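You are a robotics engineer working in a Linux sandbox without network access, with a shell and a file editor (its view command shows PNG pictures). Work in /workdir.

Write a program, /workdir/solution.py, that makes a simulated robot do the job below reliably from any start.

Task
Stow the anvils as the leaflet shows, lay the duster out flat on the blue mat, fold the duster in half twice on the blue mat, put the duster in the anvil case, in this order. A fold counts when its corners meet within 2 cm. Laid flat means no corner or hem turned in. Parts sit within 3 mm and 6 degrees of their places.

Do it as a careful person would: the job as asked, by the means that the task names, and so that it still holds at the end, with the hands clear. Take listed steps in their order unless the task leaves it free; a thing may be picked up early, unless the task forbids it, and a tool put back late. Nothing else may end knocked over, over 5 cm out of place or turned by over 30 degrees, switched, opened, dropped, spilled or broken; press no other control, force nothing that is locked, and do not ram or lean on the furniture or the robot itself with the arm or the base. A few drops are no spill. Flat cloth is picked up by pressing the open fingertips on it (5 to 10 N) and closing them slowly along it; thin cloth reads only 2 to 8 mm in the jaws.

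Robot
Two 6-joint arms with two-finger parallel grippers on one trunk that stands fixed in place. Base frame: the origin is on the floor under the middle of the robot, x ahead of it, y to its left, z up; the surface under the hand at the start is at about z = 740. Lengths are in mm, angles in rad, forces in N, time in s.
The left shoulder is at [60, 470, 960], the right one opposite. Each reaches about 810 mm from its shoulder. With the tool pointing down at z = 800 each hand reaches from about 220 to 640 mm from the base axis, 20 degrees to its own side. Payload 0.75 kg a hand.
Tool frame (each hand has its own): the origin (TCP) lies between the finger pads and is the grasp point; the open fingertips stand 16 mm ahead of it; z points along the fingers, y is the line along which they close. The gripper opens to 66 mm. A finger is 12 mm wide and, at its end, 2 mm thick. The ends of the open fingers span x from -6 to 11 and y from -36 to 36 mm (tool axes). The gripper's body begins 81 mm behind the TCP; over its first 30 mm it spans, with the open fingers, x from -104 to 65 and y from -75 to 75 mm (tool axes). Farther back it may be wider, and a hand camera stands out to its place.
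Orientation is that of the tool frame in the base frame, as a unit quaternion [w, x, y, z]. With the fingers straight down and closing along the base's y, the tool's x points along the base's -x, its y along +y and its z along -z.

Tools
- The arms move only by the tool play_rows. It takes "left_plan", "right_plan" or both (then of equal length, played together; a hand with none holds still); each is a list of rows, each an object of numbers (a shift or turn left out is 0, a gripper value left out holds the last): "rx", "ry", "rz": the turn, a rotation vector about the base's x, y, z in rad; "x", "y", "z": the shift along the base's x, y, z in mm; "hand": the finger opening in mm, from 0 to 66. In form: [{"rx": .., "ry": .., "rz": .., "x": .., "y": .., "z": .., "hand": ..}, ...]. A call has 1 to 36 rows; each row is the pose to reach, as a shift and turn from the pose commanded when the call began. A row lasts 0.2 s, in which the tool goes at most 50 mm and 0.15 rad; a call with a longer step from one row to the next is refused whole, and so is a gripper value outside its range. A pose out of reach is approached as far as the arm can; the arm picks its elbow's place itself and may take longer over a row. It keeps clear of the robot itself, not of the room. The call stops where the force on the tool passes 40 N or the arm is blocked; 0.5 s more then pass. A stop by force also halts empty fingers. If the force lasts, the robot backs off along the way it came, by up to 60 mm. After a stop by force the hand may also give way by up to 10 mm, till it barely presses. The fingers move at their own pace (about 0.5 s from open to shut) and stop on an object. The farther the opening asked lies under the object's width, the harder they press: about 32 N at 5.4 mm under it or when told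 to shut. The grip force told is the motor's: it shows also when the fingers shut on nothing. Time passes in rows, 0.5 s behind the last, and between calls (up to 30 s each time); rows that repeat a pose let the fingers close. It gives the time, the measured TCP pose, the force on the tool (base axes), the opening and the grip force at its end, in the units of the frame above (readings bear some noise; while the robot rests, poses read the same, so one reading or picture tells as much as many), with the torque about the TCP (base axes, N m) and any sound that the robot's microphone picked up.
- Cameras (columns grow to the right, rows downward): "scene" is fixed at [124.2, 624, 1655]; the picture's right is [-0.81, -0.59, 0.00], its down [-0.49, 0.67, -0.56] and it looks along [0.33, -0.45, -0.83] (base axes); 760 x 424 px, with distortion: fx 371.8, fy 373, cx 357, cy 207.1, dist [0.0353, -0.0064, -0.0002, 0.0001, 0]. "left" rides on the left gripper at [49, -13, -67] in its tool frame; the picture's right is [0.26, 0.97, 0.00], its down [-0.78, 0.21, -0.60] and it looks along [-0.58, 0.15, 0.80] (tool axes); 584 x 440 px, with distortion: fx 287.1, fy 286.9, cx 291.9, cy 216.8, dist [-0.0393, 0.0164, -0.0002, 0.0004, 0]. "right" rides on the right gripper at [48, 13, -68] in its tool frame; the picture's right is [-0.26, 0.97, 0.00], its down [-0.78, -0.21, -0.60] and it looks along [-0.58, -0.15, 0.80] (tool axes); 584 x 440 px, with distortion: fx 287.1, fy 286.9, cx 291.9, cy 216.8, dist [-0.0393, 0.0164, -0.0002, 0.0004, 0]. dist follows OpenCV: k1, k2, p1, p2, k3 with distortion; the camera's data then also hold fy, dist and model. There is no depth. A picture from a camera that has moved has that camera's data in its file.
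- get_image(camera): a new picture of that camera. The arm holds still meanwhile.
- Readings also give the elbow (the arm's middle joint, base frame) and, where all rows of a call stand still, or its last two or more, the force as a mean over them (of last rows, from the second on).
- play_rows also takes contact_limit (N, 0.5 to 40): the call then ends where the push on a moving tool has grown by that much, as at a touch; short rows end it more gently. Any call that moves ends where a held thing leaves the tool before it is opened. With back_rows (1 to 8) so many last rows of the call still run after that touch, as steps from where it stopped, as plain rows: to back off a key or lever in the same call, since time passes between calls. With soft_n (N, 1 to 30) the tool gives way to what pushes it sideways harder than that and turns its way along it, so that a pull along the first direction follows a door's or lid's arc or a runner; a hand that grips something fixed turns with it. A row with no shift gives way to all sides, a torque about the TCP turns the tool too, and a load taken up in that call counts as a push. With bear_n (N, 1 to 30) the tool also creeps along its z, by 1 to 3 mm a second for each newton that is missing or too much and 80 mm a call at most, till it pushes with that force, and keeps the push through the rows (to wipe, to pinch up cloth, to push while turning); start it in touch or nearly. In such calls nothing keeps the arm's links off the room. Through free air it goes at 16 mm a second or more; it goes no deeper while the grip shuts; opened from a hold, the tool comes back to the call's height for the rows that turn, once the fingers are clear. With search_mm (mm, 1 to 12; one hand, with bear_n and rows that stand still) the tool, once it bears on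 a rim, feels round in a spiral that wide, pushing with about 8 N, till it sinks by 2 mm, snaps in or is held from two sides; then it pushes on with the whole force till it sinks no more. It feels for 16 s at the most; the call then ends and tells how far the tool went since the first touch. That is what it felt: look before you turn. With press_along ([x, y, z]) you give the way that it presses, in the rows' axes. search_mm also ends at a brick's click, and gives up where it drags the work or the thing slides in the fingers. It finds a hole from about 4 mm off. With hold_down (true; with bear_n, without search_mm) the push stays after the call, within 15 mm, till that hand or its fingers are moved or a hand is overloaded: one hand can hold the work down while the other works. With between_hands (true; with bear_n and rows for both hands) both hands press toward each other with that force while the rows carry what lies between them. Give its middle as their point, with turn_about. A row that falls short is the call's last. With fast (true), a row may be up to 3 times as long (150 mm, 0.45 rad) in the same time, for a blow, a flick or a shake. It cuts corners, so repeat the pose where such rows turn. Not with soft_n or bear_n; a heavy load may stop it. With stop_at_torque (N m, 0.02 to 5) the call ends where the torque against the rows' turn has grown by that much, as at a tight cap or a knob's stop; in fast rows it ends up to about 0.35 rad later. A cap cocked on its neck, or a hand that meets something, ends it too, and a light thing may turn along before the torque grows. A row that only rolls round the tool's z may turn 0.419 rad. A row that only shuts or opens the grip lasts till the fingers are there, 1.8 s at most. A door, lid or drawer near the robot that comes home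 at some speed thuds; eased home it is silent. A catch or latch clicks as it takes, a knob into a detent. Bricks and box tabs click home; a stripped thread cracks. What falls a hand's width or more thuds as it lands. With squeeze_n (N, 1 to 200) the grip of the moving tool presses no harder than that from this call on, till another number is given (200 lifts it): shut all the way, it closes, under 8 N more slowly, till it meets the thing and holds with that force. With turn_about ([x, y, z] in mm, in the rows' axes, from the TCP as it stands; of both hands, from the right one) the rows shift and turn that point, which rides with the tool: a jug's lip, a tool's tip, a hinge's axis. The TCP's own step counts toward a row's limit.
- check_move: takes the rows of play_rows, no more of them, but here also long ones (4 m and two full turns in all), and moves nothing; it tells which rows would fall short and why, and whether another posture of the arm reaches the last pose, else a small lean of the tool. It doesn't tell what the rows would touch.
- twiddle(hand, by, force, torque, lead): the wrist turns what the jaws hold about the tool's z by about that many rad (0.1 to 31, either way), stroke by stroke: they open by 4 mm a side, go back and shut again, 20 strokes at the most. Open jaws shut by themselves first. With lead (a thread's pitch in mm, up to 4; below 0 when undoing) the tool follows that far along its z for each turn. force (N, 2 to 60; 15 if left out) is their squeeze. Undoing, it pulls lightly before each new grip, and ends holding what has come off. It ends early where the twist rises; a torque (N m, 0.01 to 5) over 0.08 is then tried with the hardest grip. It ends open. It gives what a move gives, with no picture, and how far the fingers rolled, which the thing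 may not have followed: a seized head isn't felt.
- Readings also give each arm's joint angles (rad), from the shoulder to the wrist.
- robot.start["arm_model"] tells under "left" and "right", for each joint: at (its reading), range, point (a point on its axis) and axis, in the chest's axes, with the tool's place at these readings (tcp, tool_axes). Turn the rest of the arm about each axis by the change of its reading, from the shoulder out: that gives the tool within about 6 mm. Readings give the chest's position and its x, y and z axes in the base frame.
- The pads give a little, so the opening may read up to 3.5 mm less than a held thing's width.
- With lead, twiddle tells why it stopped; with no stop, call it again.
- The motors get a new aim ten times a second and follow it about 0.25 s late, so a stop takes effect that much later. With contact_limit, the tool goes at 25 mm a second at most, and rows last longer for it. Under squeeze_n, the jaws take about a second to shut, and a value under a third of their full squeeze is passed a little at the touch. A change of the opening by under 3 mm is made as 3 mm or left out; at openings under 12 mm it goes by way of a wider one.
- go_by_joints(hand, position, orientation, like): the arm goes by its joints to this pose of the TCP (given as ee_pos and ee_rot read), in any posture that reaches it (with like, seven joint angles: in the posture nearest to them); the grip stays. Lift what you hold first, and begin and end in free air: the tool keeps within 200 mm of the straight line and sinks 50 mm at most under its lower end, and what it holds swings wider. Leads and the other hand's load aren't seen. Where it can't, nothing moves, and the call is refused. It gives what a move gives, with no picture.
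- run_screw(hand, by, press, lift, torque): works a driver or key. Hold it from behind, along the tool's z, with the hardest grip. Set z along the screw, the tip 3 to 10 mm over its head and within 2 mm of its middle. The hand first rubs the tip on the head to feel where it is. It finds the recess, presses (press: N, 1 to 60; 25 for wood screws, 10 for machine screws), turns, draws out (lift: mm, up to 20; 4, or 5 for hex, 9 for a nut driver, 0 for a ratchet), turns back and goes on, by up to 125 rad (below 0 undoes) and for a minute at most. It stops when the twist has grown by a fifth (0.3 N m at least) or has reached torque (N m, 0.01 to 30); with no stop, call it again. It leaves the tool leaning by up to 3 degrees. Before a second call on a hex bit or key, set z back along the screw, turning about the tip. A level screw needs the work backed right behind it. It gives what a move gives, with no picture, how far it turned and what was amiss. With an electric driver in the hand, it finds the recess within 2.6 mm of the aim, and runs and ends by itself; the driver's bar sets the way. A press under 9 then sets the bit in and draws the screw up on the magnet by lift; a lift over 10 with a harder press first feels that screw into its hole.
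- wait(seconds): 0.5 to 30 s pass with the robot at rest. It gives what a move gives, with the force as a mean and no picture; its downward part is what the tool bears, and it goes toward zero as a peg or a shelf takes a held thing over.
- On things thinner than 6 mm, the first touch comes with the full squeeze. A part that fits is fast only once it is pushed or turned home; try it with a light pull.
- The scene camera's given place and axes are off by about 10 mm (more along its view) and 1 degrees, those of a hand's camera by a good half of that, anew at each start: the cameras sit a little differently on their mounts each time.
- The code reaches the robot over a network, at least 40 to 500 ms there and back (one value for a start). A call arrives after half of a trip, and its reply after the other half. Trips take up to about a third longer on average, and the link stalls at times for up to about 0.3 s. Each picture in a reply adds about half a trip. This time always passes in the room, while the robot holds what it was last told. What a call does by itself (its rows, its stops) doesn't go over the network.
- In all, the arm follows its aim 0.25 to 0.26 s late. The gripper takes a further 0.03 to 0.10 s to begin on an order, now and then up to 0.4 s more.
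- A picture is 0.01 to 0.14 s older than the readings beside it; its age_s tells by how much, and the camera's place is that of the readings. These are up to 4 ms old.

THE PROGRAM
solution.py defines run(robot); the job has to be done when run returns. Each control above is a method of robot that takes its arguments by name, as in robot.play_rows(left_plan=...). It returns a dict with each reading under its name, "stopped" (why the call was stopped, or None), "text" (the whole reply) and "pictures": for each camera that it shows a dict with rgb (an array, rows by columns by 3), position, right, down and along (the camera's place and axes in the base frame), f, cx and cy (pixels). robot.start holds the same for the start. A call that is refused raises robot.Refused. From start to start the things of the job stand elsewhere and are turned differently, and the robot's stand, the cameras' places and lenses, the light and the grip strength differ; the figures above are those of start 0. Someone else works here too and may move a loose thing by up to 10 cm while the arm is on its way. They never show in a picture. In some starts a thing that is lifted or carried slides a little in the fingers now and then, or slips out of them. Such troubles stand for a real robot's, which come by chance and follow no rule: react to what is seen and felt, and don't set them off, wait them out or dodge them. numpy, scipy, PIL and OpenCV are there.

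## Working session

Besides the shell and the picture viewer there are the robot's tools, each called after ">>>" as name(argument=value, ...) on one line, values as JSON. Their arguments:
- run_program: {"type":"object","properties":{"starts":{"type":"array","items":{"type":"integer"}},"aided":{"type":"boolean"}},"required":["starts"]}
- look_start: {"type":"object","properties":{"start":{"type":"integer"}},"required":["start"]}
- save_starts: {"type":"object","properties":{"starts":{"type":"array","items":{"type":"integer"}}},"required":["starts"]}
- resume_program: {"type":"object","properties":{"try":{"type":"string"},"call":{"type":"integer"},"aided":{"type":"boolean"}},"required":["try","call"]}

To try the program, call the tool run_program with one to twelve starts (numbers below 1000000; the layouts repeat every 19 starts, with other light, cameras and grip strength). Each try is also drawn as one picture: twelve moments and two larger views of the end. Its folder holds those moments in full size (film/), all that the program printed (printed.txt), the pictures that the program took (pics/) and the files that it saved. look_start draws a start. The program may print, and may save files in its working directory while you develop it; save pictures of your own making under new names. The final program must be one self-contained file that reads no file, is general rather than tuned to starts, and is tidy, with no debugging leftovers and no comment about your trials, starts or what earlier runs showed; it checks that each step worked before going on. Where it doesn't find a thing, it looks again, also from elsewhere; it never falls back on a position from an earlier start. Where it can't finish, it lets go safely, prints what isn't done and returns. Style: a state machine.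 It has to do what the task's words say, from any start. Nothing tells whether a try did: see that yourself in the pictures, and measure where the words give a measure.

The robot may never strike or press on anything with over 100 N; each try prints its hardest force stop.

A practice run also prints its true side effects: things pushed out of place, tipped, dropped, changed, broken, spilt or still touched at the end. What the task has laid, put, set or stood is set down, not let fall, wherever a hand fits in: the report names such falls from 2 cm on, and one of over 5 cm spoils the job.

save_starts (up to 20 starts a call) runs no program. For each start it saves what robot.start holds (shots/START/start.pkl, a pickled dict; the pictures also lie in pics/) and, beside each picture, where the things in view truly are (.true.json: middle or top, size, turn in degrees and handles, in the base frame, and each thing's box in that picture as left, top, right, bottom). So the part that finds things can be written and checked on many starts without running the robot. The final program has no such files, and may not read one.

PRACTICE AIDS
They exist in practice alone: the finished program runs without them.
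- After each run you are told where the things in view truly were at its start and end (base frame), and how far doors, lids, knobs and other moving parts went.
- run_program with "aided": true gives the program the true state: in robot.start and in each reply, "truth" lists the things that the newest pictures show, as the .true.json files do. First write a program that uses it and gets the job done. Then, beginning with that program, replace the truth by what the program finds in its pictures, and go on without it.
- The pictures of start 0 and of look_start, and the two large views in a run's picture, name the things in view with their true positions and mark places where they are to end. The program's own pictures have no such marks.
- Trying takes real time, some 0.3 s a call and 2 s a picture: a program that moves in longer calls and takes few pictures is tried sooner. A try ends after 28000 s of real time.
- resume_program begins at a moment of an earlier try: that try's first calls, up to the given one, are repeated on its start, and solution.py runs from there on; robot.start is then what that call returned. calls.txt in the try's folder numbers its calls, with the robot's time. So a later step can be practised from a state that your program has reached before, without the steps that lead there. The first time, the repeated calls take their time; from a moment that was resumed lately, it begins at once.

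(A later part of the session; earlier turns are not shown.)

```bash
cd /workdir; cat src/60_duster.py src/70_job.py; cat dev/full.py; cat mk.sh x.sh
```

```text
def pinch_hold(arm, point, across, facing, tilt=0.0, lean=0.0):
    """A hold that closes along across, with both tips on the cloth, tilted as far as reach needs.

    Of the two ways to turn the hand it takes the one nearer to the heading facing. With lean,
    the finger ahead along across stands higher than the other.
    """
    yaw = facing + wrap(heading(across) + np.pi / 2 - facing, np.pi)
    options = [(each, 0.0) for each in np.arange(tilt, 34 * DEG, DEG)]
    options += [(34 * DEG, share) for share in np.linspace(0, 1, 21)]
    for each, share in options:
        axes = turn(np.cross(across, UP) * lean) @ tool_axes(yaw, each)
        axes = turn(UP * share * wrap(arm.bearing(point) - yaw)) @ axes
        if arm.spare(point, axes) > 0 or tilt < 0:
            break
    return point, axes


def side_hold(point, axes, gap):
    """The hold of a leaning tool with the tip of its lower finger at a point."""
    return point + axes[:, 1] * np.copysign(max(gap, 4) / 2, axes[2, 1]), axes


def fold_line(firsts, seconds):
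    """A point on the line that best mirrors some corners onto others, and the way across it."""
    firsts, seconds = np.array(firsts), np.array(seconds)
    middle = (firsts + seconds).mean(axis=0) / 2

    def miss(across):
        return (length(firsts - 2 * np.outer((firsts - middle) @ across, across) - seconds) ** 2).sum()

    angles = heading((seconds - firsts).sum(axis=0)) + np.linspace(-0.1, 0.1, 81)
    return middle, min(map(toward, angles), key=miss)


class DusterStates:
    """The states that lay out, fold and stow the duster. Each returns the next state."""

    def __init__(self, rig, then):
        self.rig, self.then = rig, then
        self.left, self.right = (rig.arms[side] for side in SIDES)
        self.places = rig.calibration
        mat = self.places.mat
        # Off the robot's middle, where one arm can reach past the other.
        self.goal = np.array([mat[0] - 47, np.copysign(np.clip(abs(mat[1]), 70, 90), mat[1]), 0.0])
        self.towing = Towing(self.places, self.goal)
        self.middle = to_base(mat, (-20, -MAT_HALF - 60, MAT_TOP))
        self.outline = None
        self.stage = self.check_flat
        self.tows = 0
        self.holds = {}

    # Looking.

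    def survey(self, z=MAT_TOP + 1, height=313.0):
        """Look at the duster from as many places as it takes to see all of its outline."""
        arm, other = (self.left, self.right) if self.middle[1] > -30 else (self.right, self.left)
        self.rig.park(other)
        outline, targets = Outline(self.places.mat, z), [self.middle]
        elsewhere = [to_base(self.places.mat, (0, y, z)) for y in (-300, 0, 150 * arm.sign)]
        for _ in range(6):
            point = at_height(targets[-1] + (-0.39 * height, 10 * arm.sign, 0), MAT_TOP + height)
            point[:2] = np.clip(point[0], 270, 480), arm.sign * max(arm.sign * point[1], -40)
            self.rig.reach({arm: (point, tool_axes(-0.26 * arm.sign, -0.06))}, OPEN)
            outline.add(self.rig.look(arm))
            unseen = outline.points[outline.hidden] if outline.area > 4000 else np.array(elsewhere)
            if not len(unseen):
                break
            targets.append(unseen[cdist(unseen, targets).min(axis=1).argmax()])
        if outline.area < 4000:
            raise GiveUp("the duster is nowhere to be seen")
        self.outline, self.middle = outline, outline.middle()
        return outline.corners()

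    def glance(self, arm, z=MAT_TOP + 1):
        """The part of the outline that a hand sees from just above its hold."""
        outline = Outline(self.places.mat, z).add(self.rig.look(arm))
        if outline.area < 1000:
            raise Hitch("the duster is not under the hand")
        return outline

    def place(self):
        """The open duster's x, y and yaw, from its left hem."""
        far, near = self.outline.corners()[:2]
        along = level(far - near)
        return np.r_[((far + near) / 2 + np.cross(along, UP) * CLOTH / 2)[:2], heading(along)]

    # Moving.

    def stroke(self, arm, start, end, step=10.0):
        """Slide the cloth under the shut fingertips from one point to another."""
        start, end = at_height(start, MAT_TOP), at_height(end, MAT_TOP)
        trailing = -6 * DEG if arm.distance(end) > arm.distance(start) else 6 * DEG
        holds = {arm: (start, tool_axes(arm.bearing(start) - 0.3 * arm.sign, trailing))}
        self.rig.park(self.left if arm is self.right else self.right)
        self.rig.reach(moved(holds, UP * 50), 0)
        self.rig.touch(holds, 6.0)
        self.rig.carry(holds, moved(holds, end - start + 12 * unit(end - start)), step=step)
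        self.rig.rise(holds, 50)

    def pinch(self, holds):
        """Press the open fingertips on the cloth and shut them."""
        self.rig.touch(holds, V.get('force', 5.0))
        self.rig.grip(holds, [0, 0])
        self.take_hold(holds)

    def take_hold(self, holds):
        self.holds = holds
        for arm in holds:
            arm.press = 0.0
        self.check_hold()

    def check_hold(self):
        if any(arm.gap < 0.8 for arm in self.holds):
            raise Hitch("the fingers hold no cloth")

    def release(self, gap=40.0):
        arms, self.holds = list(self.holds), {}
        self.rig.grip(arms, [gap])
        self.rig.rise(arms, 60)

    def drape(self, end, way, taut=0.0):
        """Lift the held line till both halves hang, and sweep it along a way down to a point."""
        first, second = (point for point, _ in self.holds.values())
        holds = {
            arm: (point + taut * unit(2 * point - first - second), axes)
            for arm, (point, axes) in self.holds.items()
        }
        swing = turn(UP * wrap(heading(way) + np.pi / 2 - heading(first - second), np.pi))
        last = {
            arm: (at_height(end + swing @ (point - (first + second) / 2), MAT_TOP), swing @ axes)
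            for arm, (point, axes) in holds.items()
        }
        sweep = V.get('sweep2', ((230, 140), (155, 106), (105, 68), (55, 28), (25, 12), (0, 9))) if way[0] > 0.5 else V.get('sweep1', ((165, 146), (135, 116), (85, 72), (35, 30), (0, 9)))
        stages = [moved(last, UP * height - way * back) for back, height in sweep]
        self.rig.carry(self.holds, moved(holds, UP * 140), stages[0])
        self.rig.wait(1.0)
        self.check_hold()
        self.rig.carry(*stages, step=12)
        self.middle = at_height(end - way * CLOTH / 4, MAT_TOP)
        self.release()

    def let_go(self):
        """Lay back what is held after a hitch; returns the state to go on with."""
        holding = {arm: hold for arm, hold in self.holds.items() if arm.gap > 0.8}
        if holding:
            self.rig.line({arm: arm.tip_pose(*hold) for arm, hold in moved(self.holds, UP * 8).items()})
        if self.holds:
            self.release()
        low = [arm for arm in (self.left, self.right) if arm.tip()[2] < MAT_TOP + 45]
        if low:
            self.rig.rise(low, 60)
        return self.stage

    # Laying it flat.

    def lift_corners(self):
        """Carry the left corners over the mat's edge, so that the near one leads."""
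        arm, (far, near) = self.right, self.outline.corners()[:2]
        along = level(far - near)
        inward = np.cross(along, UP)
        lacks = -to_own(self.places.mat, (far, near))[:, 1] - MAT_HALF
        lifts = [(near + 30 * along, (V.get('lift', 75) + lacks[1]) * np.array([-0.4, 1, 0]))]
        if lacks[0] < lacks[1] + 25:
            lifts.insert(0, (far - 30 * along, (55 + lacks[0]) * np.array([-0.15, 1, 0])))

        def hold(hem):
            point = at_height(hem + 14 * inward, BENCH + 1)
            return {arm: pinch_hold(arm, point, inward, arm.bearing(point), lean=2.5 * DEG)}

        for hem, shift in lifts:
            self.rig.reach(moved(hold(hem), UP * 60), 40)
            holds = hold(self.glance(arm).edge(hem, -inward))
            self.pinch(holds)
            path = (0, 5, 28), 0.6 * shift + UP * 30, shift + UP * 8
            self.rig.carry(holds, *(moved(holds, np.array(by)) for by in path), step=10)
            self.release(56)
            self.middle = self.middle + shift / 2
        return self.check_flat

    def check_flat(self):
        corners, place = self.survey(), self.place()
        spans = length(corners[:2] - corners[2:]) / np.sqrt(2)
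        if spans.min() < CLOTH - 8 and to_own(self.places.mat, corners)[:, 1].min() > BENCH_RIGHT + 20:
            return self.smooth_duster
        off = (place[:2] - self.goal[:2]) * (1, np.sign(self.goal[1]))
        if length(off) > 15 or off[0] - off[1] > 10 or abs(place[2]) > 4 * DEG:
            return self.tow_duster
        return self.fold_once

    def tow_duster(self):
        place = self.place()
        stroke = self.towing.first_stroke(place, self.outline)
        if stroke is None:
            return self.lift_corners
        self.stroke(*stroke)
        self.middle = at_height(place + 0.8 * (stroke[2] - stroke[1]), MAT_TOP)
        return self.check_flat

    def smooth_duster(self):
        """Draw out the diagonal that a ruck shortens."""
        corners, options = self.outline.corners(), []
        for index, arm in product(range(4), (self.left, self.right)):
            span = corners[index] - corners[index - 2]
            start = corners[index] - 26 * level(span)
            end = start + level(span) * min(CLOTH * np.sqrt(2) - length(span) + 25, 90)
            inside = self.places.mat_depth(np.array([start, end])).min()
            if inside > 7 and arm.distance(end) < np.clip(arm.distance(start), 600, 700):
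                options.append((length(span) - 0.02 * inside, arm, start, end))
        if not options:
            return self.tow_duster
        self.stroke(*min(options, key=lambda option: option[0])[1:], step=7)
        return self.check_flat

    # Folding it.

    def fold_once(self):
        far_left, near_left, near_right, far_right = self.outline.corners()
        near, far = (self.right, self.left) if self.goal[1] > 0 else (self.left, self.right)
        middle, across = fold_line([far_right, near_right], [far_left, near_left])
        along, middle = np.cross(across, UP), at_height(middle, MAT_TOP)
        holds = {far: pinch_hold(far, middle + 124 * along, across, 0.0)}
        tilt = np.clip(np.arccos(-holds[far][1][2, 2]) - 4 * DEG, 8 * DEG, 22 * DEG)
        holds[near] = pinch_hold(near, middle - 122 * along, across, 0.0, tilt)
        self.rig.reach(moved(holds, UP * 60), 36)
        if not 8 < self.glance(far).depth(holds[far][0]) < 40:
            raise Hitch("the duster has moved")
        self.pinch(holds)
        self.drape(np.array([self.goal[0], 95 if self.goal[1] > 0 else -45, 0]), toward(np.pi / 2))
        self.stage = self.check_first_fold
        return self.stage

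    def check_first_fold(self):
        self.survey(MAT_TOP + 2)
        return self.fold_twice

    def fold_twice(self):
        far_left, near_left, near, far = self.outline.corners()
        middle, across = at_height((near + far) / 2, MAT_TOP), level(far_left - near_left)
        middle = middle + V.get('shift', 0) * across
        along = turn(UP * V.get('skew', 0) * DEG) @ np.cross(across, UP)
        hem, crease = self.outline.edge(middle, along), self.outline.edge(middle, -along)

        def holds():
            return {
                self.right: pinch_hold(self.right, hem - V.get('hem', 9) * along, across, np.pi / 2, V.get('rt', 27) * DEG),
                self.left: pinch_hold(self.left, crease + V.get('crease', 18) * along + UP, across, -np.sign(V.get('lt', 29)) * np.pi / 2, V.get('lt', 29) * DEG),
            }

        self.rig.reach(moved(holds(), UP * 40), V.get('gap', 38))
        closer = self.glance(self.right).edge(hem, along)
        if length(closer - hem) > 10:
            raise Hitch("the duster has moved")
        hem = closer
        self.pinch(holds())
        aside = min(np.clip((hem + crease)[1] / 2, -10, 50), self.places.mat[1] + MAT_HALF - 90)
        self.drape(np.array([V.get('end', 505), aside, 0]), toward(0), V.get('taut', 0))
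        self.stage = self.check_second_fold
        return self.stage

    def check_second_fold(self):
        self.middle[1] = max(self.middle[1], -25)
        self.survey(MAT_TOP + 6, 190)
        return self.stow_duster

    # Putting it away.

    def stow_duster(self):
        """Gather the four corners against one finger, so that they stay together, and carry them."""
        arm, rig = self.left, self.rig
        yaw, off = self.outline.yaw(), V.get('off', 30)
        outward = -toward(yaw + (0 if off else np.pi / 4))
        deep, wide = V.get('deep', 50), V.get('wide', 60)

        def hold(point, axes, gap):
            way = axes[:, 1] * np.sign(axes[:, 1] @ outward)
            lean = turn(np.cross(UP, way) * min(V.get('thick', 5.5) / gap, V.get('lean', 0.3)))
            return {arm: (point + way * gap - lean @ way * gap / 2, lean @ axes)}

        def slide_fingers(point, axes, gaps):
            rig.follow({arm: [arm.tip_pose(*hold(point, axes, max(gap, 6))[arm]) for gap in gaps]}, gaps)

        rough = self.outline.corner(-toward(yaw + np.pi / 4)) + off * toward(yaw + np.pi / 2)

        def inner(outline):
            return at_height((outline.edge(rough, outward) if off else outline.corner(outward)) - deep * outward, MAT_TOP - 1)

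        point = inner(self.outline)
        _, axes = pinch_hold(arm, point + 10 * outward, -outward, -np.pi / 4)
        rig.park(self.right)
        rig.reach(moved(hold(point, axes, wide), UP * 50), wide)
        closer = inner(self.glance(arm, MAT_TOP + 2))
        if length(closer - point) > 15:
            raise Hitch("the duster has moved")
        rig.touch(hold(closer, axes, wide), 8.0)
        slide_fingers(closer, axes, [*range(wide - 5, 5, -5), 0, 0])
        holds = hold(closer, axes, 6)
        self.take_hold(holds)

        swing = turn(UP * (self.places.case[2] - yaw))
        offset = swing @ at_height(closer - self.outline.middle(), 0)
        end = to_base(self.places.case, (-36, -6, FELT_TOP)) + offset
        sweep = V.get('sweep', ((115, 160), (100, 115), (70, 75), (30, 36), (0, 12)))
        points = [end + UP * z - back * unit(offset) for back, z in sweep]
        stages = [hold(point, swing @ axes, 6) for point in points]
        lifts = [moved(holds, UP * z - unit(offset) * by) for by, z in ((25, 80), (60, 160), (60, 215))]
        above = moved(stages[0], UP * 50)
        rig.carry(holds, *lifts, above)
        rig.wait(1.0)
        self.check_hold()
        rig.carry(above, *stages, step=12)
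        slide_fingers(points[-1], swing @ axes, [14, 20, 26, 32, 38, 44])
        self.holds, self.stage = {}, self.check_stowed
        rig.rise([arm], 90)
        return self.stage

    def check_stowed(self):
        self.middle = to_base(self.places.case, (-37, 0, FELT_TOP))
        self.survey(FELT_TOP + 6, 190)
        return self.then


# ---------------------------------------------------------------- the job


class Job:
    """The state machine. A state is a method that does one step and returns the next state."""

    MOST_VISITS, MOST_HITCHES = 24, 10

    def __init__(self, robot):
        self.robot, self.rig = robot, Rig(robot)
        self.anvils = self.duster = self.part = None

    def get_bearings(self):
        """Find the mat and the case, and learn the arms' errors by looking at them."""
        rig, places = self.rig, self.rig.calibration
        views = {name: View(picture) for name, picture in self.robot.start["pictures"].items()}
        rig.white = {name: view.white for name, view in views.items()}
        for side in SIDES:
            places.fit_mount(side, views[side])
        mat = [(BLUE, MAT_TOP, -MAT_HALF, MAT_HALF, MAT_HALF)]
        case = [(FELT, FELT_TOP, -130, 56, 95), (WOOD, BLOCK_TOP, BLOCK_FRONT, CASE_BACK, CASE_HALF)]
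        for name, parts in (("mat", mat), ("case", case)):
            place, _ = locate(views.values(), parts)
            if place is None:
                raise GiveUp(f"the {name} is nowhere to be seen")
            places.set_place(name, place)
        for side, arm in rig.arms.items():
            places.update(side, views[side])
        for arm in rig.arms.values():
            high = np.array([330, places.mat[1] / 2 + 230 * arm.sign, 1100])
            rig.take_aim(arm, arm.solve(high, tool_axes(-0.4 * arm.sign, -0.2)))
            rig.look(arm)
        for arm in reversed(rig.arms.values()):
            low = np.array([450, places.mat[1] * 0.3 + 120 * arm.sign, 920])
            rig.go({arm: arm.solve(low, tool_axes(-0.1 * arm.sign, 0.15))})
            rig.look(arm)
            rig.park(rig.arms["right"])
        self.part = self.anvils = AnvilStates(rig, then=self.turn_to_duster)
        return self.anvils.find_anvil

    def turn_to_duster(self):
        self.part = self.duster = DusterStates(self.rig, then=None)
        return self.duster.check_flat

    def run(self):
        state, visits, hitches = self.get_bearings, Counter(), 0
        try:
            while state:
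                visits[state] += 1
                if visits[state] > self.MOST_VISITS:
                    raise GiveUp(f"the step {state.__name__} doesn't succeed")
                try:
                    state = state()
                except (Hitch, self.robot.Refused) as hitch:
                    print(f"Hitch in {state.__name__}: {hitch}")
                    hitches += 1
                    if hitches > self.MOST_HITCHES or not self.part:
                        raise GiveUp(hitch) from hitch
                    state = self.part.let_go
        except GiveUp as reason:
            print(f"Stopped: {reason}.")
        self.rig.park(*self.rig.arms.values())


def run(robot):
    Job(robot).run()
# dev harness: logs truth around each state; never feeds it to the job
def print(*a): note('  [%d] PRINT' % REC.n(), *a)
def mine(p): return to_base(JOB.rig.calibration.mat, np.array(p, float) - [*REC.things['blue mat']['top'][:2], 0])
def tcorners(): return mine(REC.things['duster']['own_corners'])
def wrap_state(cls, name):
    f = getattr(cls, name)
    def g(self, *a, **k):
        n0 = REC.n()
        if name.startswith('check_') and cls is DusterStates:
            c = JOB.rig.calibration
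            REC.extra['%s@%d' % (name, n0)] = dict(state=c.state.copy(), spread=c.spread.copy(), mounts=dict(c.mounts), holes=list(c.empty_holes), white=dict(JOB.rig.white), middle=self.middle.copy(), name=name,
                arms={s: dict(aim=x.aim, goal=x.goal.copy(), way=x.way.copy(), aim_known=x.aim_known) for s, x in c.arms.items()})
        r = f(self, *a, **k); out = []
        if name.startswith('check_') and cls is DusterStates:
            C = self.outline.corners(); out = [length(C - np.roll(C, 1, 0)).round(), length(C[:2] - C[2:]).round(), '%.1f' % (self.outline.area / 1000), self.middle[:2].round(), '%.0f' % (self.outline.yaw() / DEG)]
            if 'duster' in REC.things:
                T = tcorners(); REC.extra['truth:%s@%d' % (name, n0)] = (C, T)
                if name == 'check_flat': out = [*out[1:], 't%.0f' % (REC.things['duster']['top_z'] - 744)]
                elif name == 'check_first_fold': out = [out[2], 'D-A', (T[0] - T[3])[:2].round(), 'C-B', (T[1] - T[2])[:2].round()]
                else: out = [*out[2:], 'DCB-A', *(T[:3] - T[3])[:, :2].round(), 't%.0f' % (REC.things['duster']['top_z'] - 744), 'MAX %.0f' % cdist(T, T).max()]
        if out or name in VERBOSE: note('%d' % n0, name.replace('check_', ''), *out, '' if out else getattr(r, '__name__', ''))
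        if name == STOP and r != getattr(self, 'tow_duster', 0) and r != getattr(self, 'smooth_duster', 0): return None
        return r
    g.__name__ = name; setattr(cls, name, g)
VERBOSE = ('right_anvil', 'let_go', 'check_case', 'smooth_duster', 'lift_corners')
V = globals().get('V', {}); STOP = globals().get('STOP'); SKIP = globals().get('SKIP')
for cls in (AnvilStates, DusterStates):
    for name in list(vars(cls)):
        if name.startswith('check_') and name not in ('check_hold', 'check_seats') or name in VERBOSE: wrap_state(cls, name)
_held = AnvilStates.look_at_held
def _held2(self):
    b = self.held; _held(self); a = self.held; t = REC.things.get(a.name + ' anvil'); c = REC.things.get('anvil case')
    if t:
        w = a.carried(ORIGIN, self.arm.pose()); p = to_base(self.places.case, to_own([*c['centre'][:2], (c['yaw'] + 90) * DEG], t['centre']))
        e = w.place + w.axes[:, 2] * (t['size'][2] / 2 - 24) - p
        if a is b or abs(e).max() > 2.5 or abs(w.lean / DEG - t['tilt']) > 2.5 or t['tilt'] > 2: note('  [%d] held' % REC.n(), a.name, 'kept' if a is b else '', 'change', a.middle - b.middle, 'err', e, 'lean %.0f' % (w.lean / DEG), t['tilt'])
AnvilStates.look_at_held = _held2
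def probe(self, tag):
    REC.get_image(camera='scene'); T = tcorners(); P = [a.tip() for a in self.holds]
    if len(P) < 2:
        if self.left in self.holds: REC.get_image(camera='left'); tag == 'hangs' and note('  ' + tag, '%.1f' % self.left.gap, (T - P[0])[:, 2].round())
        return
    n = level(np.cross(P[0] - P[1], UP)); M = T - 2 * np.outer((T - P[0]) @ n, n); one = self.stage.__name__ == 'check_flat'
    gaps = ['%s%.1f' % (a.side[0], a.gap) for a in self.holds]
    if one: return
    if tag == 'hangs': REC.get_image(camera='left'); REC.get_image(camera='right')
    if tag == 'pinched': note('  pinched', *gaps, *((M[i] - T[j])[:2].round() for i, j in (((0, 3), (1, 2)) if one else ((3, 2), (0, 1)))), 'slid', np.array([(a.tip() - h[0]) @ n for a, h in self.holds.items()]).round())
    else: note('  hangs', *gaps, *((T[i] - T[j]).round() for i, j in (((0, 3), (1, 2)) if one else ((3, 2), (0, 1)))))
_hold = DusterStates.check_hold
def _hold2(self):
    _hold(self)
    if globals().get('PROBE'): probe(self, 'pinched' if next(iter(self.holds)).tip()[2] < 770 else 'hangs')
DusterStates.check_hold = _hold2
_stroke = DusterStates.stroke
def _stroke2(self, arm, a, b, **k):
    note('  stroke', arm.side[0], to_own(self.place(), a)[:2].round(), '%.0f@%.0f' % (length(b - a), heading(b - a) / DEG), 'c%.0f' % getattr(self.towing, 'cost', 0)); _stroke(self, arm, a, b, **k)
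DusterStates.stroke = _stroke2
Job.MOST_VISITS, Job.MOST_HITCHES = 12, 2
def main(robot):
    global JOB
    R = globals().get('RESUMES')
    if R:
        now = np.r_[robot.start['left_joint angles'], robot.start['right_joint angles'], robot.start['clock'] / 1000]
        key = min(R, key=lambda k: length(R[k]['joints'] - now)); R = R[key]; note(key, V)
        JOB = Job(type('X', (), {'start': R['start']})); JOB.robot = JOB.rig.robot = robot; rig = JOB.rig; c = rig.calibration
        c.state[:] = R['state']; c.spread = R['spread']; c.mounts = R['mounts']; c.empty_holes = R['holes']; rig.white = R['white']; rig.wait(0.5)
        for s, d in R['arms'].items():
            for k, v in d.items(): setattr(rig.arms[s], k, v)
        robot.keep(R['start']); robot.things.update(R['things']); robot.extra['start'] = R['start']
        def again():
            JOB.turn_to_duster(); d = JOB.duster; d.middle = R['middle']; d.stage = getattr(d, R['name']); return d.stage
        JOB.get_bearings = again
    else:
        JOB = Job(robot)
        K = {0: [383, 352, 1087, 284, -49, 1053], 1: [432, 353, 1027, 279, -71, 1088], 2: [400, 282, 1052, 283, -54, 1076], 3: [402, 436, 1080, 287, 24, 957], 4: [334, 294, 989, 283, -55, 1064], 5: [381, 170, 980, 309, -171, 1059], 6: [324, 141, 1032, 322, -144, 1005], 7: [418, 332, 980, 342, -80, 1003], 8: [335, 110, 1012, 370, -193, 1003], 9: [348, 289, 1001, 280, -70, 1075], 10: [340, 243, 1090, 283, -54, 1054], 11: [426, 378, 988, 350, -39, 1012], 12: [316, 157, 1034, 321, -147, 1025], 13: [360, 211, 988, 340, -93, 1016], 14: [266, 112, 1079, 361, -209, 1047], 15: [306, 176, 1081, 281, -63, 1053], 16: [345, 236, 1038, 281, -65, 1081], 17: [358, 216, 1031, 277, -80, 1068], 18: [330, 256, 1068, 276, -82, 1065]}
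        lay = min(K, key=lambda k: length(np.r_[robot.start['left_ee_pos'], robot.start['right_ee_pos']] - K[k]))
        own = {}
        for ks, v in globals().get('VS', {}).items():
            if lay in ks: own.update(v)
        V.update(own); note('layout', lay, *['%s=%s' % kv for kv in own.items()])
        if SKIP: AnvilStates.find_anvil = lambda self: self.then
    JOB.run()
_grip = Rig.grip
def _grip2(self, arms, gaps, **k):
    film = V.get('film') and gaps[-1] == 0 and len(arms) == 2
    if film: REC.get_image(camera='left')
    _grip(self, arms, gaps, **k)
    if film: REC.get_image(camera='left')
Rig.grip = _grip2
#!/bin/bash
cd /workdir; cat src/*.py dev/rec.py "$@" > solution.py
#!/bin/bash
# x.sh "V dict args" [STOP]
cd /workdir; echo "PROBE=1; V=dict($1); STOP='check_$2'" > tmp/p.py; ./mk.sh tmp/resume.py tmp/p.py dev/full.py
```

```bash
cd /workdir; cat src/25_outline.py src/55_tow.py; cat tf.sh; cat dev/rec.py; cat top.py; cat dev/res.py; ls runs | tail -30
```

```text
class Outline:
    """The duster's outline on a level surface, pieced together from views on a 1 mm grid."""

    def __init__(self, mat, z):
        spans = np.arange(BENCH_FRONT - 6, 290), np.arange(BENCH_RIGHT, 480), [z]
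        self.grid = to_base(mat, np.dstack(np.meshgrid(*spans)))
        self.cloth = np.zeros(self.grid.shape[:2], bool)
        self.range = np.full(self.cloth.shape, np.inf)
        self.points, self.hidden, self.area = np.zeros((0, 3)), np.zeros(0, bool), 0.0

    def add(self, view):
        """Take from a view the cells that no view has shown from about as near."""
        pixels = view.project(self.grid)
        distance = length(self.grid - view.place)
        fresh = view.shows(pixels) & (distance < 0.7 * self.range)
        yellow = sample(ndimage.binary_opening(view.has(YELLOW)).astype(np.float32), pixels)
        self.cloth[fresh], self.range[fresh] = yellow[fresh] > 0.5, distance[fresh]
        mask = cv2.morphologyEx(self.cloth.astype(np.uint8), cv2.MORPH_CLOSE, np.ones((3, 3)))
        loops = cv2.findContours(mask, cv2.RETR_EXTERNAL, cv2.CHAIN_APPROX_NONE)[0]
        if loops:
            loop = max(loops, key=cv2.contourArea)
            cells = loop[:, 0, 1], loop[:, 0, 0]
            self.points, self.area = self.grid[cells], cv2.contourArea(loop)
            self.ranges = ndimage.minimum_filter(self.range, 5)[cells]
            self.hidden = ndimage.maximum_filter(np.isinf(self.range), 5)[cells]
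        return self

    def middle(self):
        return (self.points.min(axis=0) + self.points.max(axis=0)) / 2

    def yaw(self):
        return wrap(cv2.minAreaRect(np.float32(self.points[:, :2]))[2] * DEG, np.pi / 2)

    def depth(self, point):
        """How far a point lies inside the outline."""
        return cv2.pointPolygonTest(np.float32(self.points[::3, :2]), point[:2].tolist(), True)

    def corner(self, way):
        """The corner that lies farthest along a way, with what the picture's blur takes off it."""
        out = self.points @ way
        tip = out > out.max() - 1.5
        if self.hidden[tip].any():
            raise Hitch("a corner of the duster is hidden")
        return self.points[tip].mean(axis=0) + way * (1.0 + self.ranges[tip].mean() / 250)

    def corners(self):
        """The far left, near left, near right and far right corner."""
        angles = self.yaw() + np.arange(45, 360, 90) * DEG
        return np.array([self.corner(toward(angle)) for angle in angles])

    def edge(self, point, way):
        """Where the line through a point leaves the outline along a way."""
        offsets = self.points[~self.hidden] - point
        on_line = abs(offsets @ np.cross(way, UP)) < 8
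        if not on_line.any():
            raise Hitch("an edge of the duster is hidden")
        return point + way * (offsets[on_line] @ way).max()


# ---------------------------------------------------------------- the duster


def square_depth(points, half):
    """How far complex points lie inside a square about the origin."""
    return half - np.maximum(abs(points.real), abs(points.imag))


class Towing:
    """Plans strokes of a pressed fingertip that tow the open duster to a place on the mat.

    Points are complex numbers in the mat's frame; a pose is the cloth's middle and its turn.
    """

    # A towed cloth swings round like a trailer; this is its radius of gyration under friction.
    GYRATION = 108.0
    STEP, MOST_STEPS, MOST_STROKES, BEAM = 10.0, 24, 5, 80
    NORMALS = np.repeat(1j ** np.arange(4), 5)
    HEMS = NORMALS * (1 + 1j * np.tile(np.linspace(-1, 1, 5), 4)) * CLOTH / 2
    CORNERS = HEMS[::5]

    def __init__(self, places, goal):
        self.mat = places.mat
        self.arms = list(places.arms.values())
        self.shoulders = self.number([arm.shoulder for arm in self.arms])
        self.goal = self.number(goal) + self.CORNERS * np.exp(-1j * self.mat[2])
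        moves = np.array([
            (1j**side * (1 + 1j * share) * (CLOTH / 2 - inset), np.exp(1j * angle * DEG))
            for side, share, inset, angle in product(
                range(4), (-1, -0.6, -0.3, 0, 0.3, 0.6), (9, 20), range(0, 360, 6)
            )
            if inset > 10 or share == -1
        ])  # fmt: skip
        ahead = ((self.CORNERS - moves[:, :1]) / moves[:, 1:]).real.max(axis=1)
        self.spots, self.ways = moves[ahead < 55].T[..., None]
        # Towed by a hem instead of a corner, the cloth is sheared; it rucks along one diagonal.
        off_corner = abs(self.spots - self.CORNERS).min(axis=1, keepdims=True) / 45
        self.shear = np.minimum(off_corner, abs(self.spots.real + self.spots.imag) / 113) ** 4

    def number(self, points):
        return to_own(self.mat, points) @ [1, 1j, 0]

    def point(self, number):
        return to_base(self.mat, (number.real, number.imag, MAT_TOP))

    def miss(self, middle, spin):
        """How far the farthest corner is from its goal."""
        return abs(middle + spin * self.CORNERS - self.goal).max(axis=-1, keepdims=True)

    def risk(self, before, after, tip, way):
        """How likely a step from one pose to another is to ruck the cloth."""
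        old, new = (middle + spin * self.HEMS for middle, spin in (before, after))
        normals = after[1] * self.NORMALS
        # What lies ahead of the fingertip is pushed, and may roll under.
        pushed = np.maximum(((new - tip) / way).real.max(axis=1) - 26, 0) / 20
        # A leading hem climbs the mat's edge only at a slant, and catches on the mat's corners.
        climbs = (square_depth(old, MAT_HALF) < 0) & (square_depth(new, MAT_HALF) >= 0)
        leads = ((new - old) / normals).real > 0
        slant = abs(np.where(abs(new.real) > abs(new.imag), normals.imag, normals.real))
        caught = climbs * leads * np.maximum(0.45 - slant, 0) / 0.05
        posts = self.CORNERS * 2 * MAT_HALF / CLOTH
        covered = [square_depth((posts - middle) / spin, CLOTH / 2) for middle, spin in (before, after)]
        swept = np.maximum(np.diff(np.clip(covered, -18, 4), axis=0)[0], 0) + (abs(covered[1]) < 12)
        astray = np.maximum(np.maximum(new.imag, -new.real - 20) - MAT_HALF, 0).max(axis=1) / 3
        askew = np.maximum(abs(np.angle(after[1][:, 0])) - 0.6, 0) / 0.03
        return (askew**2 + pushed**2 + (caught**2).sum(axis=1) + 0.5 * swept.sum(axis=1) + astray**2)[:, None]

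    def strokes(self, middle, spin, cost, move):
        """Tow from poses by moves; yields after each step who goes on, their poses and costs."""
        spot, way = self.spots[move], spin * self.ways[move]
        tip = middle + spin * spot
        able = (abs(tip - self.shoulders) < 700) & (square_depth(tip, MAT_HALF) > 5.5)
        cost = cost + 3 + 2 * (square_depth(spot, CLOTH / 2) < 10)
        index = np.arange(len(move))
        for _ in range(self.MOST_STEPS):
            # A hand that leans out to reach far can only be drawn back.
            reach = np.maximum(abs(tip - self.shoulders), 590)
            tip = tip + self.STEP * way
            able = able & (abs(tip - self.shoulders) < reach) & (cost < 300)
            index, able, middle, spin, cost, spot, way, tip = (
                each[able.any(axis=1)] for each in (index, able, middle, spin, cost, spot, way, tip)
            )
            lever = (np.conj(spin * spot) * way).imag
            before = middle, spin
            spin = spin * np.exp(1j * self.STEP * lever / (abs(spot) ** 2 + self.GYRATION**2))
            middle = tip - spin * spot
            cost = cost + 0.1 + self.shear[move[index]] + self.risk(before, (middle, spin), tip, way)
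            arm = np.where(able, abs(tip - self.shoulders), np.inf).argmin(axis=1)
            yield index, middle, spin, cost, np.c_[arm, tip]

    def first_stroke(self, place, outline):
        """The arm, start and end of the first of the strokes that lead to the goal most safely."""
        middle = np.full((1, 1), self.number(place))
        spin = np.full((1, 1), np.exp(1j * (place[2] - self.mat[2])))
        starts = (middle + spin * self.spots)[:, 0]
        move = np.flatnonzero([outline.depth(self.point(start)) > 5 for start in starts])
        pose, cost, first, options = 0 * move, np.zeros((1, 1)), None, []
        for _ in range(self.MOST_STROKES):
            steps = self.strokes(middle[pose], spin[pose], cost[pose], move)
            index, middle, spin, cost, ends = map(np.concatenate, zip(*steps))
            if not len(index):
                break
            first = np.c_[ends, starts[move[index]]] if first is None else first[pose[index]]
            miss = np.maximum(self.miss(middle, spin) - 5, 0)
            options.append(((cost + miss).min(), first[(cost + miss).argmin()]))
            order = np.argsort((cost + 0.12 * miss)[:, 0])
            cells = np.round(np.c_[middle / 25, np.angle(spin) / 0.1])[order]
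            best = order[np.sort(np.unique(cells.view(float), axis=0, return_index=True)[1])[: self.BEAM]]
            pose, move = np.reshape(np.meshgrid(best, np.arange(len(self.spots))), (2, -1))
        if not options:
            return None
        arm, end, start = min(options, key=lambda option: option[0])[1]
        self.cost = min(o[0] for o in options)
        return self.arms[int(arm.real)], self.point(start), self.point(end)


#!/bin/bash
# trace without the towing lines (only the last flat check)
for d in runs/$1*; do ./tr.sh ${d#runs/}/ ${2:-1} 200 | awk '/^==/{next} / flat \[/{f=$0; sub(/.*-> /,"",f); n++; next} {if(f){print "x" n, f; f=""}; print} END{if(f)print "x" n, f}' | sed 's/ slid.*//; s/PRINT //; s/_fold//; s/DCB-A//' | cut -c1-${3:-130}; done


import builtins, pickle, time, traceback
np.set_printoptions(suppress=True, linewidth=200, precision=1)
TRACE = open('trace.txt', 'w')
def note(*a): builtins.print(*a, file=TRACE, flush=True)
class Recorder:
    def __init__(s, robot):
        s._r = robot; s.start = robot.start; s.Refused = robot.Refused; s.last = robot.start
        s.log = [('start', s.pack(robot.start), {})]; s.extra = {}; s.things = {}; s.keep(robot.start)
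    def keep(s, r):
        for t in r.get('truth') or []: s.things[t['name']] = t
    def pack(s, r):
        r = dict(r)
        r['pictures'] = {c: {**p, 'rgb': cv2.imencode('.png', p['rgb'])[1]} for c, p in r.get('pictures', {}).items()}
        return r
    def __getattr__(s, name):
        def call(**kw):
            r = getattr(s._r, name)(**kw); s.last = r; s.keep(r)
            s.log.append((name, s.pack(r), kw))
            odd = [l for l in r['text'].split('\n') if not l.startswith(('left_', 'right_', 'chest', 'clock', 'taken', 'stops so far')) and 'joints allow' not in l]
            if odd and not r['stopped']: note('  [%d]' % (len(s.log) - 1), name, r['stopped'] or odd)
            return r
        return call
    def n(s): return len(s.log) - 1
    def save(s):
        pickle.dump(s.log, open('log.pkl', 'wb')); pickle.dump(s.extra, open('extra.pkl', 'wb'))
REC = None
_update = Calibration.update
def _update2(self, side, view, *a, **k):
    m = _update(self, side, view, *a, **k)
    REC.extra[REC.n()] = dict(side=side, place=view.place, axes=view.axes, tool=view.tool, white=view.white, gap=self.arms[side].gap, matched=m,
                              state=self.state.copy(), spread=self.spread.copy(), mounts=dict(self.mounts), joints=self.arms[side].joints.copy(), holes=list(self.empty_holes),
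                              arms={s: dict(aim=a.aim, goal=a.goal.copy(), way=a.way.copy(), aim_known=a.aim_known) for s, a in self.arms.items()})
    return m
Calibration.update = _update2
def run(robot):
    global REC
    REC = Recorder(robot); t = time.time()
    try: main(REC)
    except Exception: note(traceback.format_exc()); builtins.print(traceback.format_exc()[-40:])
    finally: REC.save()
def _box(x, y, z): return np.array(np.meshgrid(*[np.linspace(*v, 1 + int(np.ceil((v[1] - v[0]) / 14))) for v in (x, y, z)])).reshape(3, -1).T
def body(arm, q, gap):
    p, ax, pv, al = arm.true_chain(q); cy = -13 if arm.side == 'left' else 13
    own = [_box((-35, 35), (-52, 52), (-135, -78)), _box((-104, -35), (-22, 22), (-135, -96)), _box((33, 65), (cy - 16, cy + 16), (-92, -60)), _box((-30, 30), (-30, 30), (-215, -135))]
    own += [np.linspace((4, s * gap / 2, 16), (x, s * (gap / 2 + 42), -78), 8) for s in (-1, 1) for x in (-36, 15)]
    P = np.vstack(own) @ ax.T + p; F = np.vstack([np.linspace(pv[2], pv[4], 14), np.linspace(pv[1], pv[2], 8)[3:]])
    return np.vstack([P, F]), np.r_[np.zeros(len(P)), np.full(len(F), 36)]
def boxdist(P, lo, hi): return length(np.maximum(0, np.maximum(np.array(lo) - P, P - np.array(hi))))
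def clearance(cal, Q, gaps):
    from scipy.spatial.distance import cdist
    B = {s: body(a, Q[s], gaps[s]) for s, a in cal.arms.items()}
    out = {'arms': (cdist(B['left'][0], B['right'][0]) - B['left'][1][:, None] - B['right'][1]).min()}
    for s, (P, r) in B.items():
        out[s + ' platform'] = (boxdist(P, (-300, -700, 0), (200, 700, 830)) - r).min(); O = to_own(cal.case, P)
        out[s + ' case'] = min((boxdist(O, lo, hi) - r).min() for lo, hi in (((-138, -104, 0), (-130, 104, 776)), ((-138, -104, 0), (138, -96, 776)), ((-138, 96, 0), (138, 104, 776)), ((58, -104, 0), (138, 104, 780))))
        out[s + ' leaflet'] = (705 + 0.3 * (P[:, 2] - 740) - P[:, 0] - r).min()
    return out
_play = Rig.play
def _play2(self, paths, gaps=None, **k):
    worst = {}; n = len(next(iter(paths.values())))
    for i in range(n):
        Q = {s: paths[a][i] if a in paths else a.joints for s, a in self.arms.items()}
        G = {s: max(a.gap, np.max(gaps)) if a in paths and gaps is not None else a.gap for s, a in self.arms.items()}
        for key, v in clearance(self.calibration, Q, G).items(): worst[key] = min(v, worst.get(key, 999))
    bad = {key: round(v) for key, v in worst.items() if v < (0.5 if 'case' in key and JOB.duster is None else 10 if 'platform' not in key else 0)}
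    if bad and bad != getattr(self, 'bad', 0): note('  [%d] CLOSE' % (REC.n() + 1), bad)
    self.bad = bad
    return _play(self, paths, gaps, **k)
Rig.play = _play2
import sys; sys.path.insert(0,'/workdir/dev')
from util import *
source(globals())
# top.py span scale cols run:n,n ...   (top-down views, x up, y left); n may be a check state's name
ims=[];lab=[];S=float(sys.argv[1]);sc=float(sys.argv[2])
for a in sys.argv[4:]:
    r,ns=a.split(':')
    for d in sorted(glob.glob(f'/workdir/runs/{r}' if 'start' in r else f'/workdir/runs/{r}*')):
        d=d.split('/')[-1]; L=load(d); X=extra(d); keys=[k for k in X if isinstance(k,int)]
        for n in ns.split(','):
            if n.lstrip('-').isdigit(): n=int(n); n=keys[n] if n<0 else n
            else:
                m=[int(k.split('@')[1]) for k in X if isinstance(k,str) and k.startswith('check_'+n)]
                m=[k for k in keys if m and k>m[-1]]
                if not m: continue
                n=m[0]
            v=view_of(L,X,n); o=Outline(v.mat,744).add(v); C=v.mine(v.truth['duster']['own_corners']) if 'duster' in v.truth else np.zeros((0,3))
            c=o.middle() if o.area else v.tool[0]
            g=np.arange(S/2,-S/2,-1/sc); Y,Xx=np.meshgrid(g+c[1],g+c[0]); im=np.clip(sample(v.colour,v.project(np.dstack([Xx,Y,0*Y+744])),cv2.INTER_CUBIC)*215,0,255).astype(np.uint8)
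            for i,p in enumerate(C): cv2.circle(im,(int((S/2+c[1]-p[1])*sc),int((S/2+c[0]-p[0])*sc)),2,[(255,0,0),(0,160,0),(0,0,0),(255,0,255)][i],-1)
            ims.append(im); lab.append(f"{d.split('start')[-1]}:{n}")
sheet(ims,'/workdir/tmp/a.png',min(len(ims),int(sys.argv[3])),lab)
import sys,base64,zlib; sys.path.insert(0,'/workdir/dev')
from util import *
# res.py state run...   : resume data for the last visit of a state in each run, keyed by clock
out={}
for run in sys.argv[2:]:
  for d in sorted(glob.glob(f'/workdir/runs/{run}' if 'start' in run else f'/workdir/runs/{run}*')):
    d=d.split('/')[-1]; L=load(d); X=extra(d)
    for name in sys.argv[1].split(','):
        keys=[k for k in X if isinstance(k,str) and k.startswith('check_'+name)]
        for k in (keys if '@' in name or name=='flat' else keys[-1:]):
            r=dict(X[k]); st=dict(X.get('start') or L[0][1]); st.pop('pictures',None); r['start']=st
            n=int(k.split('@')[1]); m=n
            while 'clock' not in L[m][1]: m-=1
            T={}
            for t,rr,kk in L[:n+1]:
                for o in rr.get('truth') or []: T[o['name']]=o
            r['things']=T; r['joints']=np.r_[L[m][1]['left_joint angles'],L[m][1]['right_joint angles'],L[m][1]['clock']/1000]
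            out[d,n]=r; print(d,k,end='; ')
open('/workdir/tmp/resume.py','w').write('\nimport base64, zlib\nRESUMES = pickle.loads(zlib.decompress(base64.b64decode(%r)))\n'%base64.b64encode(zlib.compress(pickle.dumps(out))))
038_start3
038_start5
038_start7
039_start0
040_start0
041_start0
042_start0
043_start0
043_start1
043_start11
043_start12
043_start16
043_start17
043_start2
043_start3
043_start4
043_start5
043_start6
043_start9
044_start1
044_start14
044_start2
044_start3
044_start5
044_start6
044_start8
044_start9
045_start0
046_start0
047_start0
```

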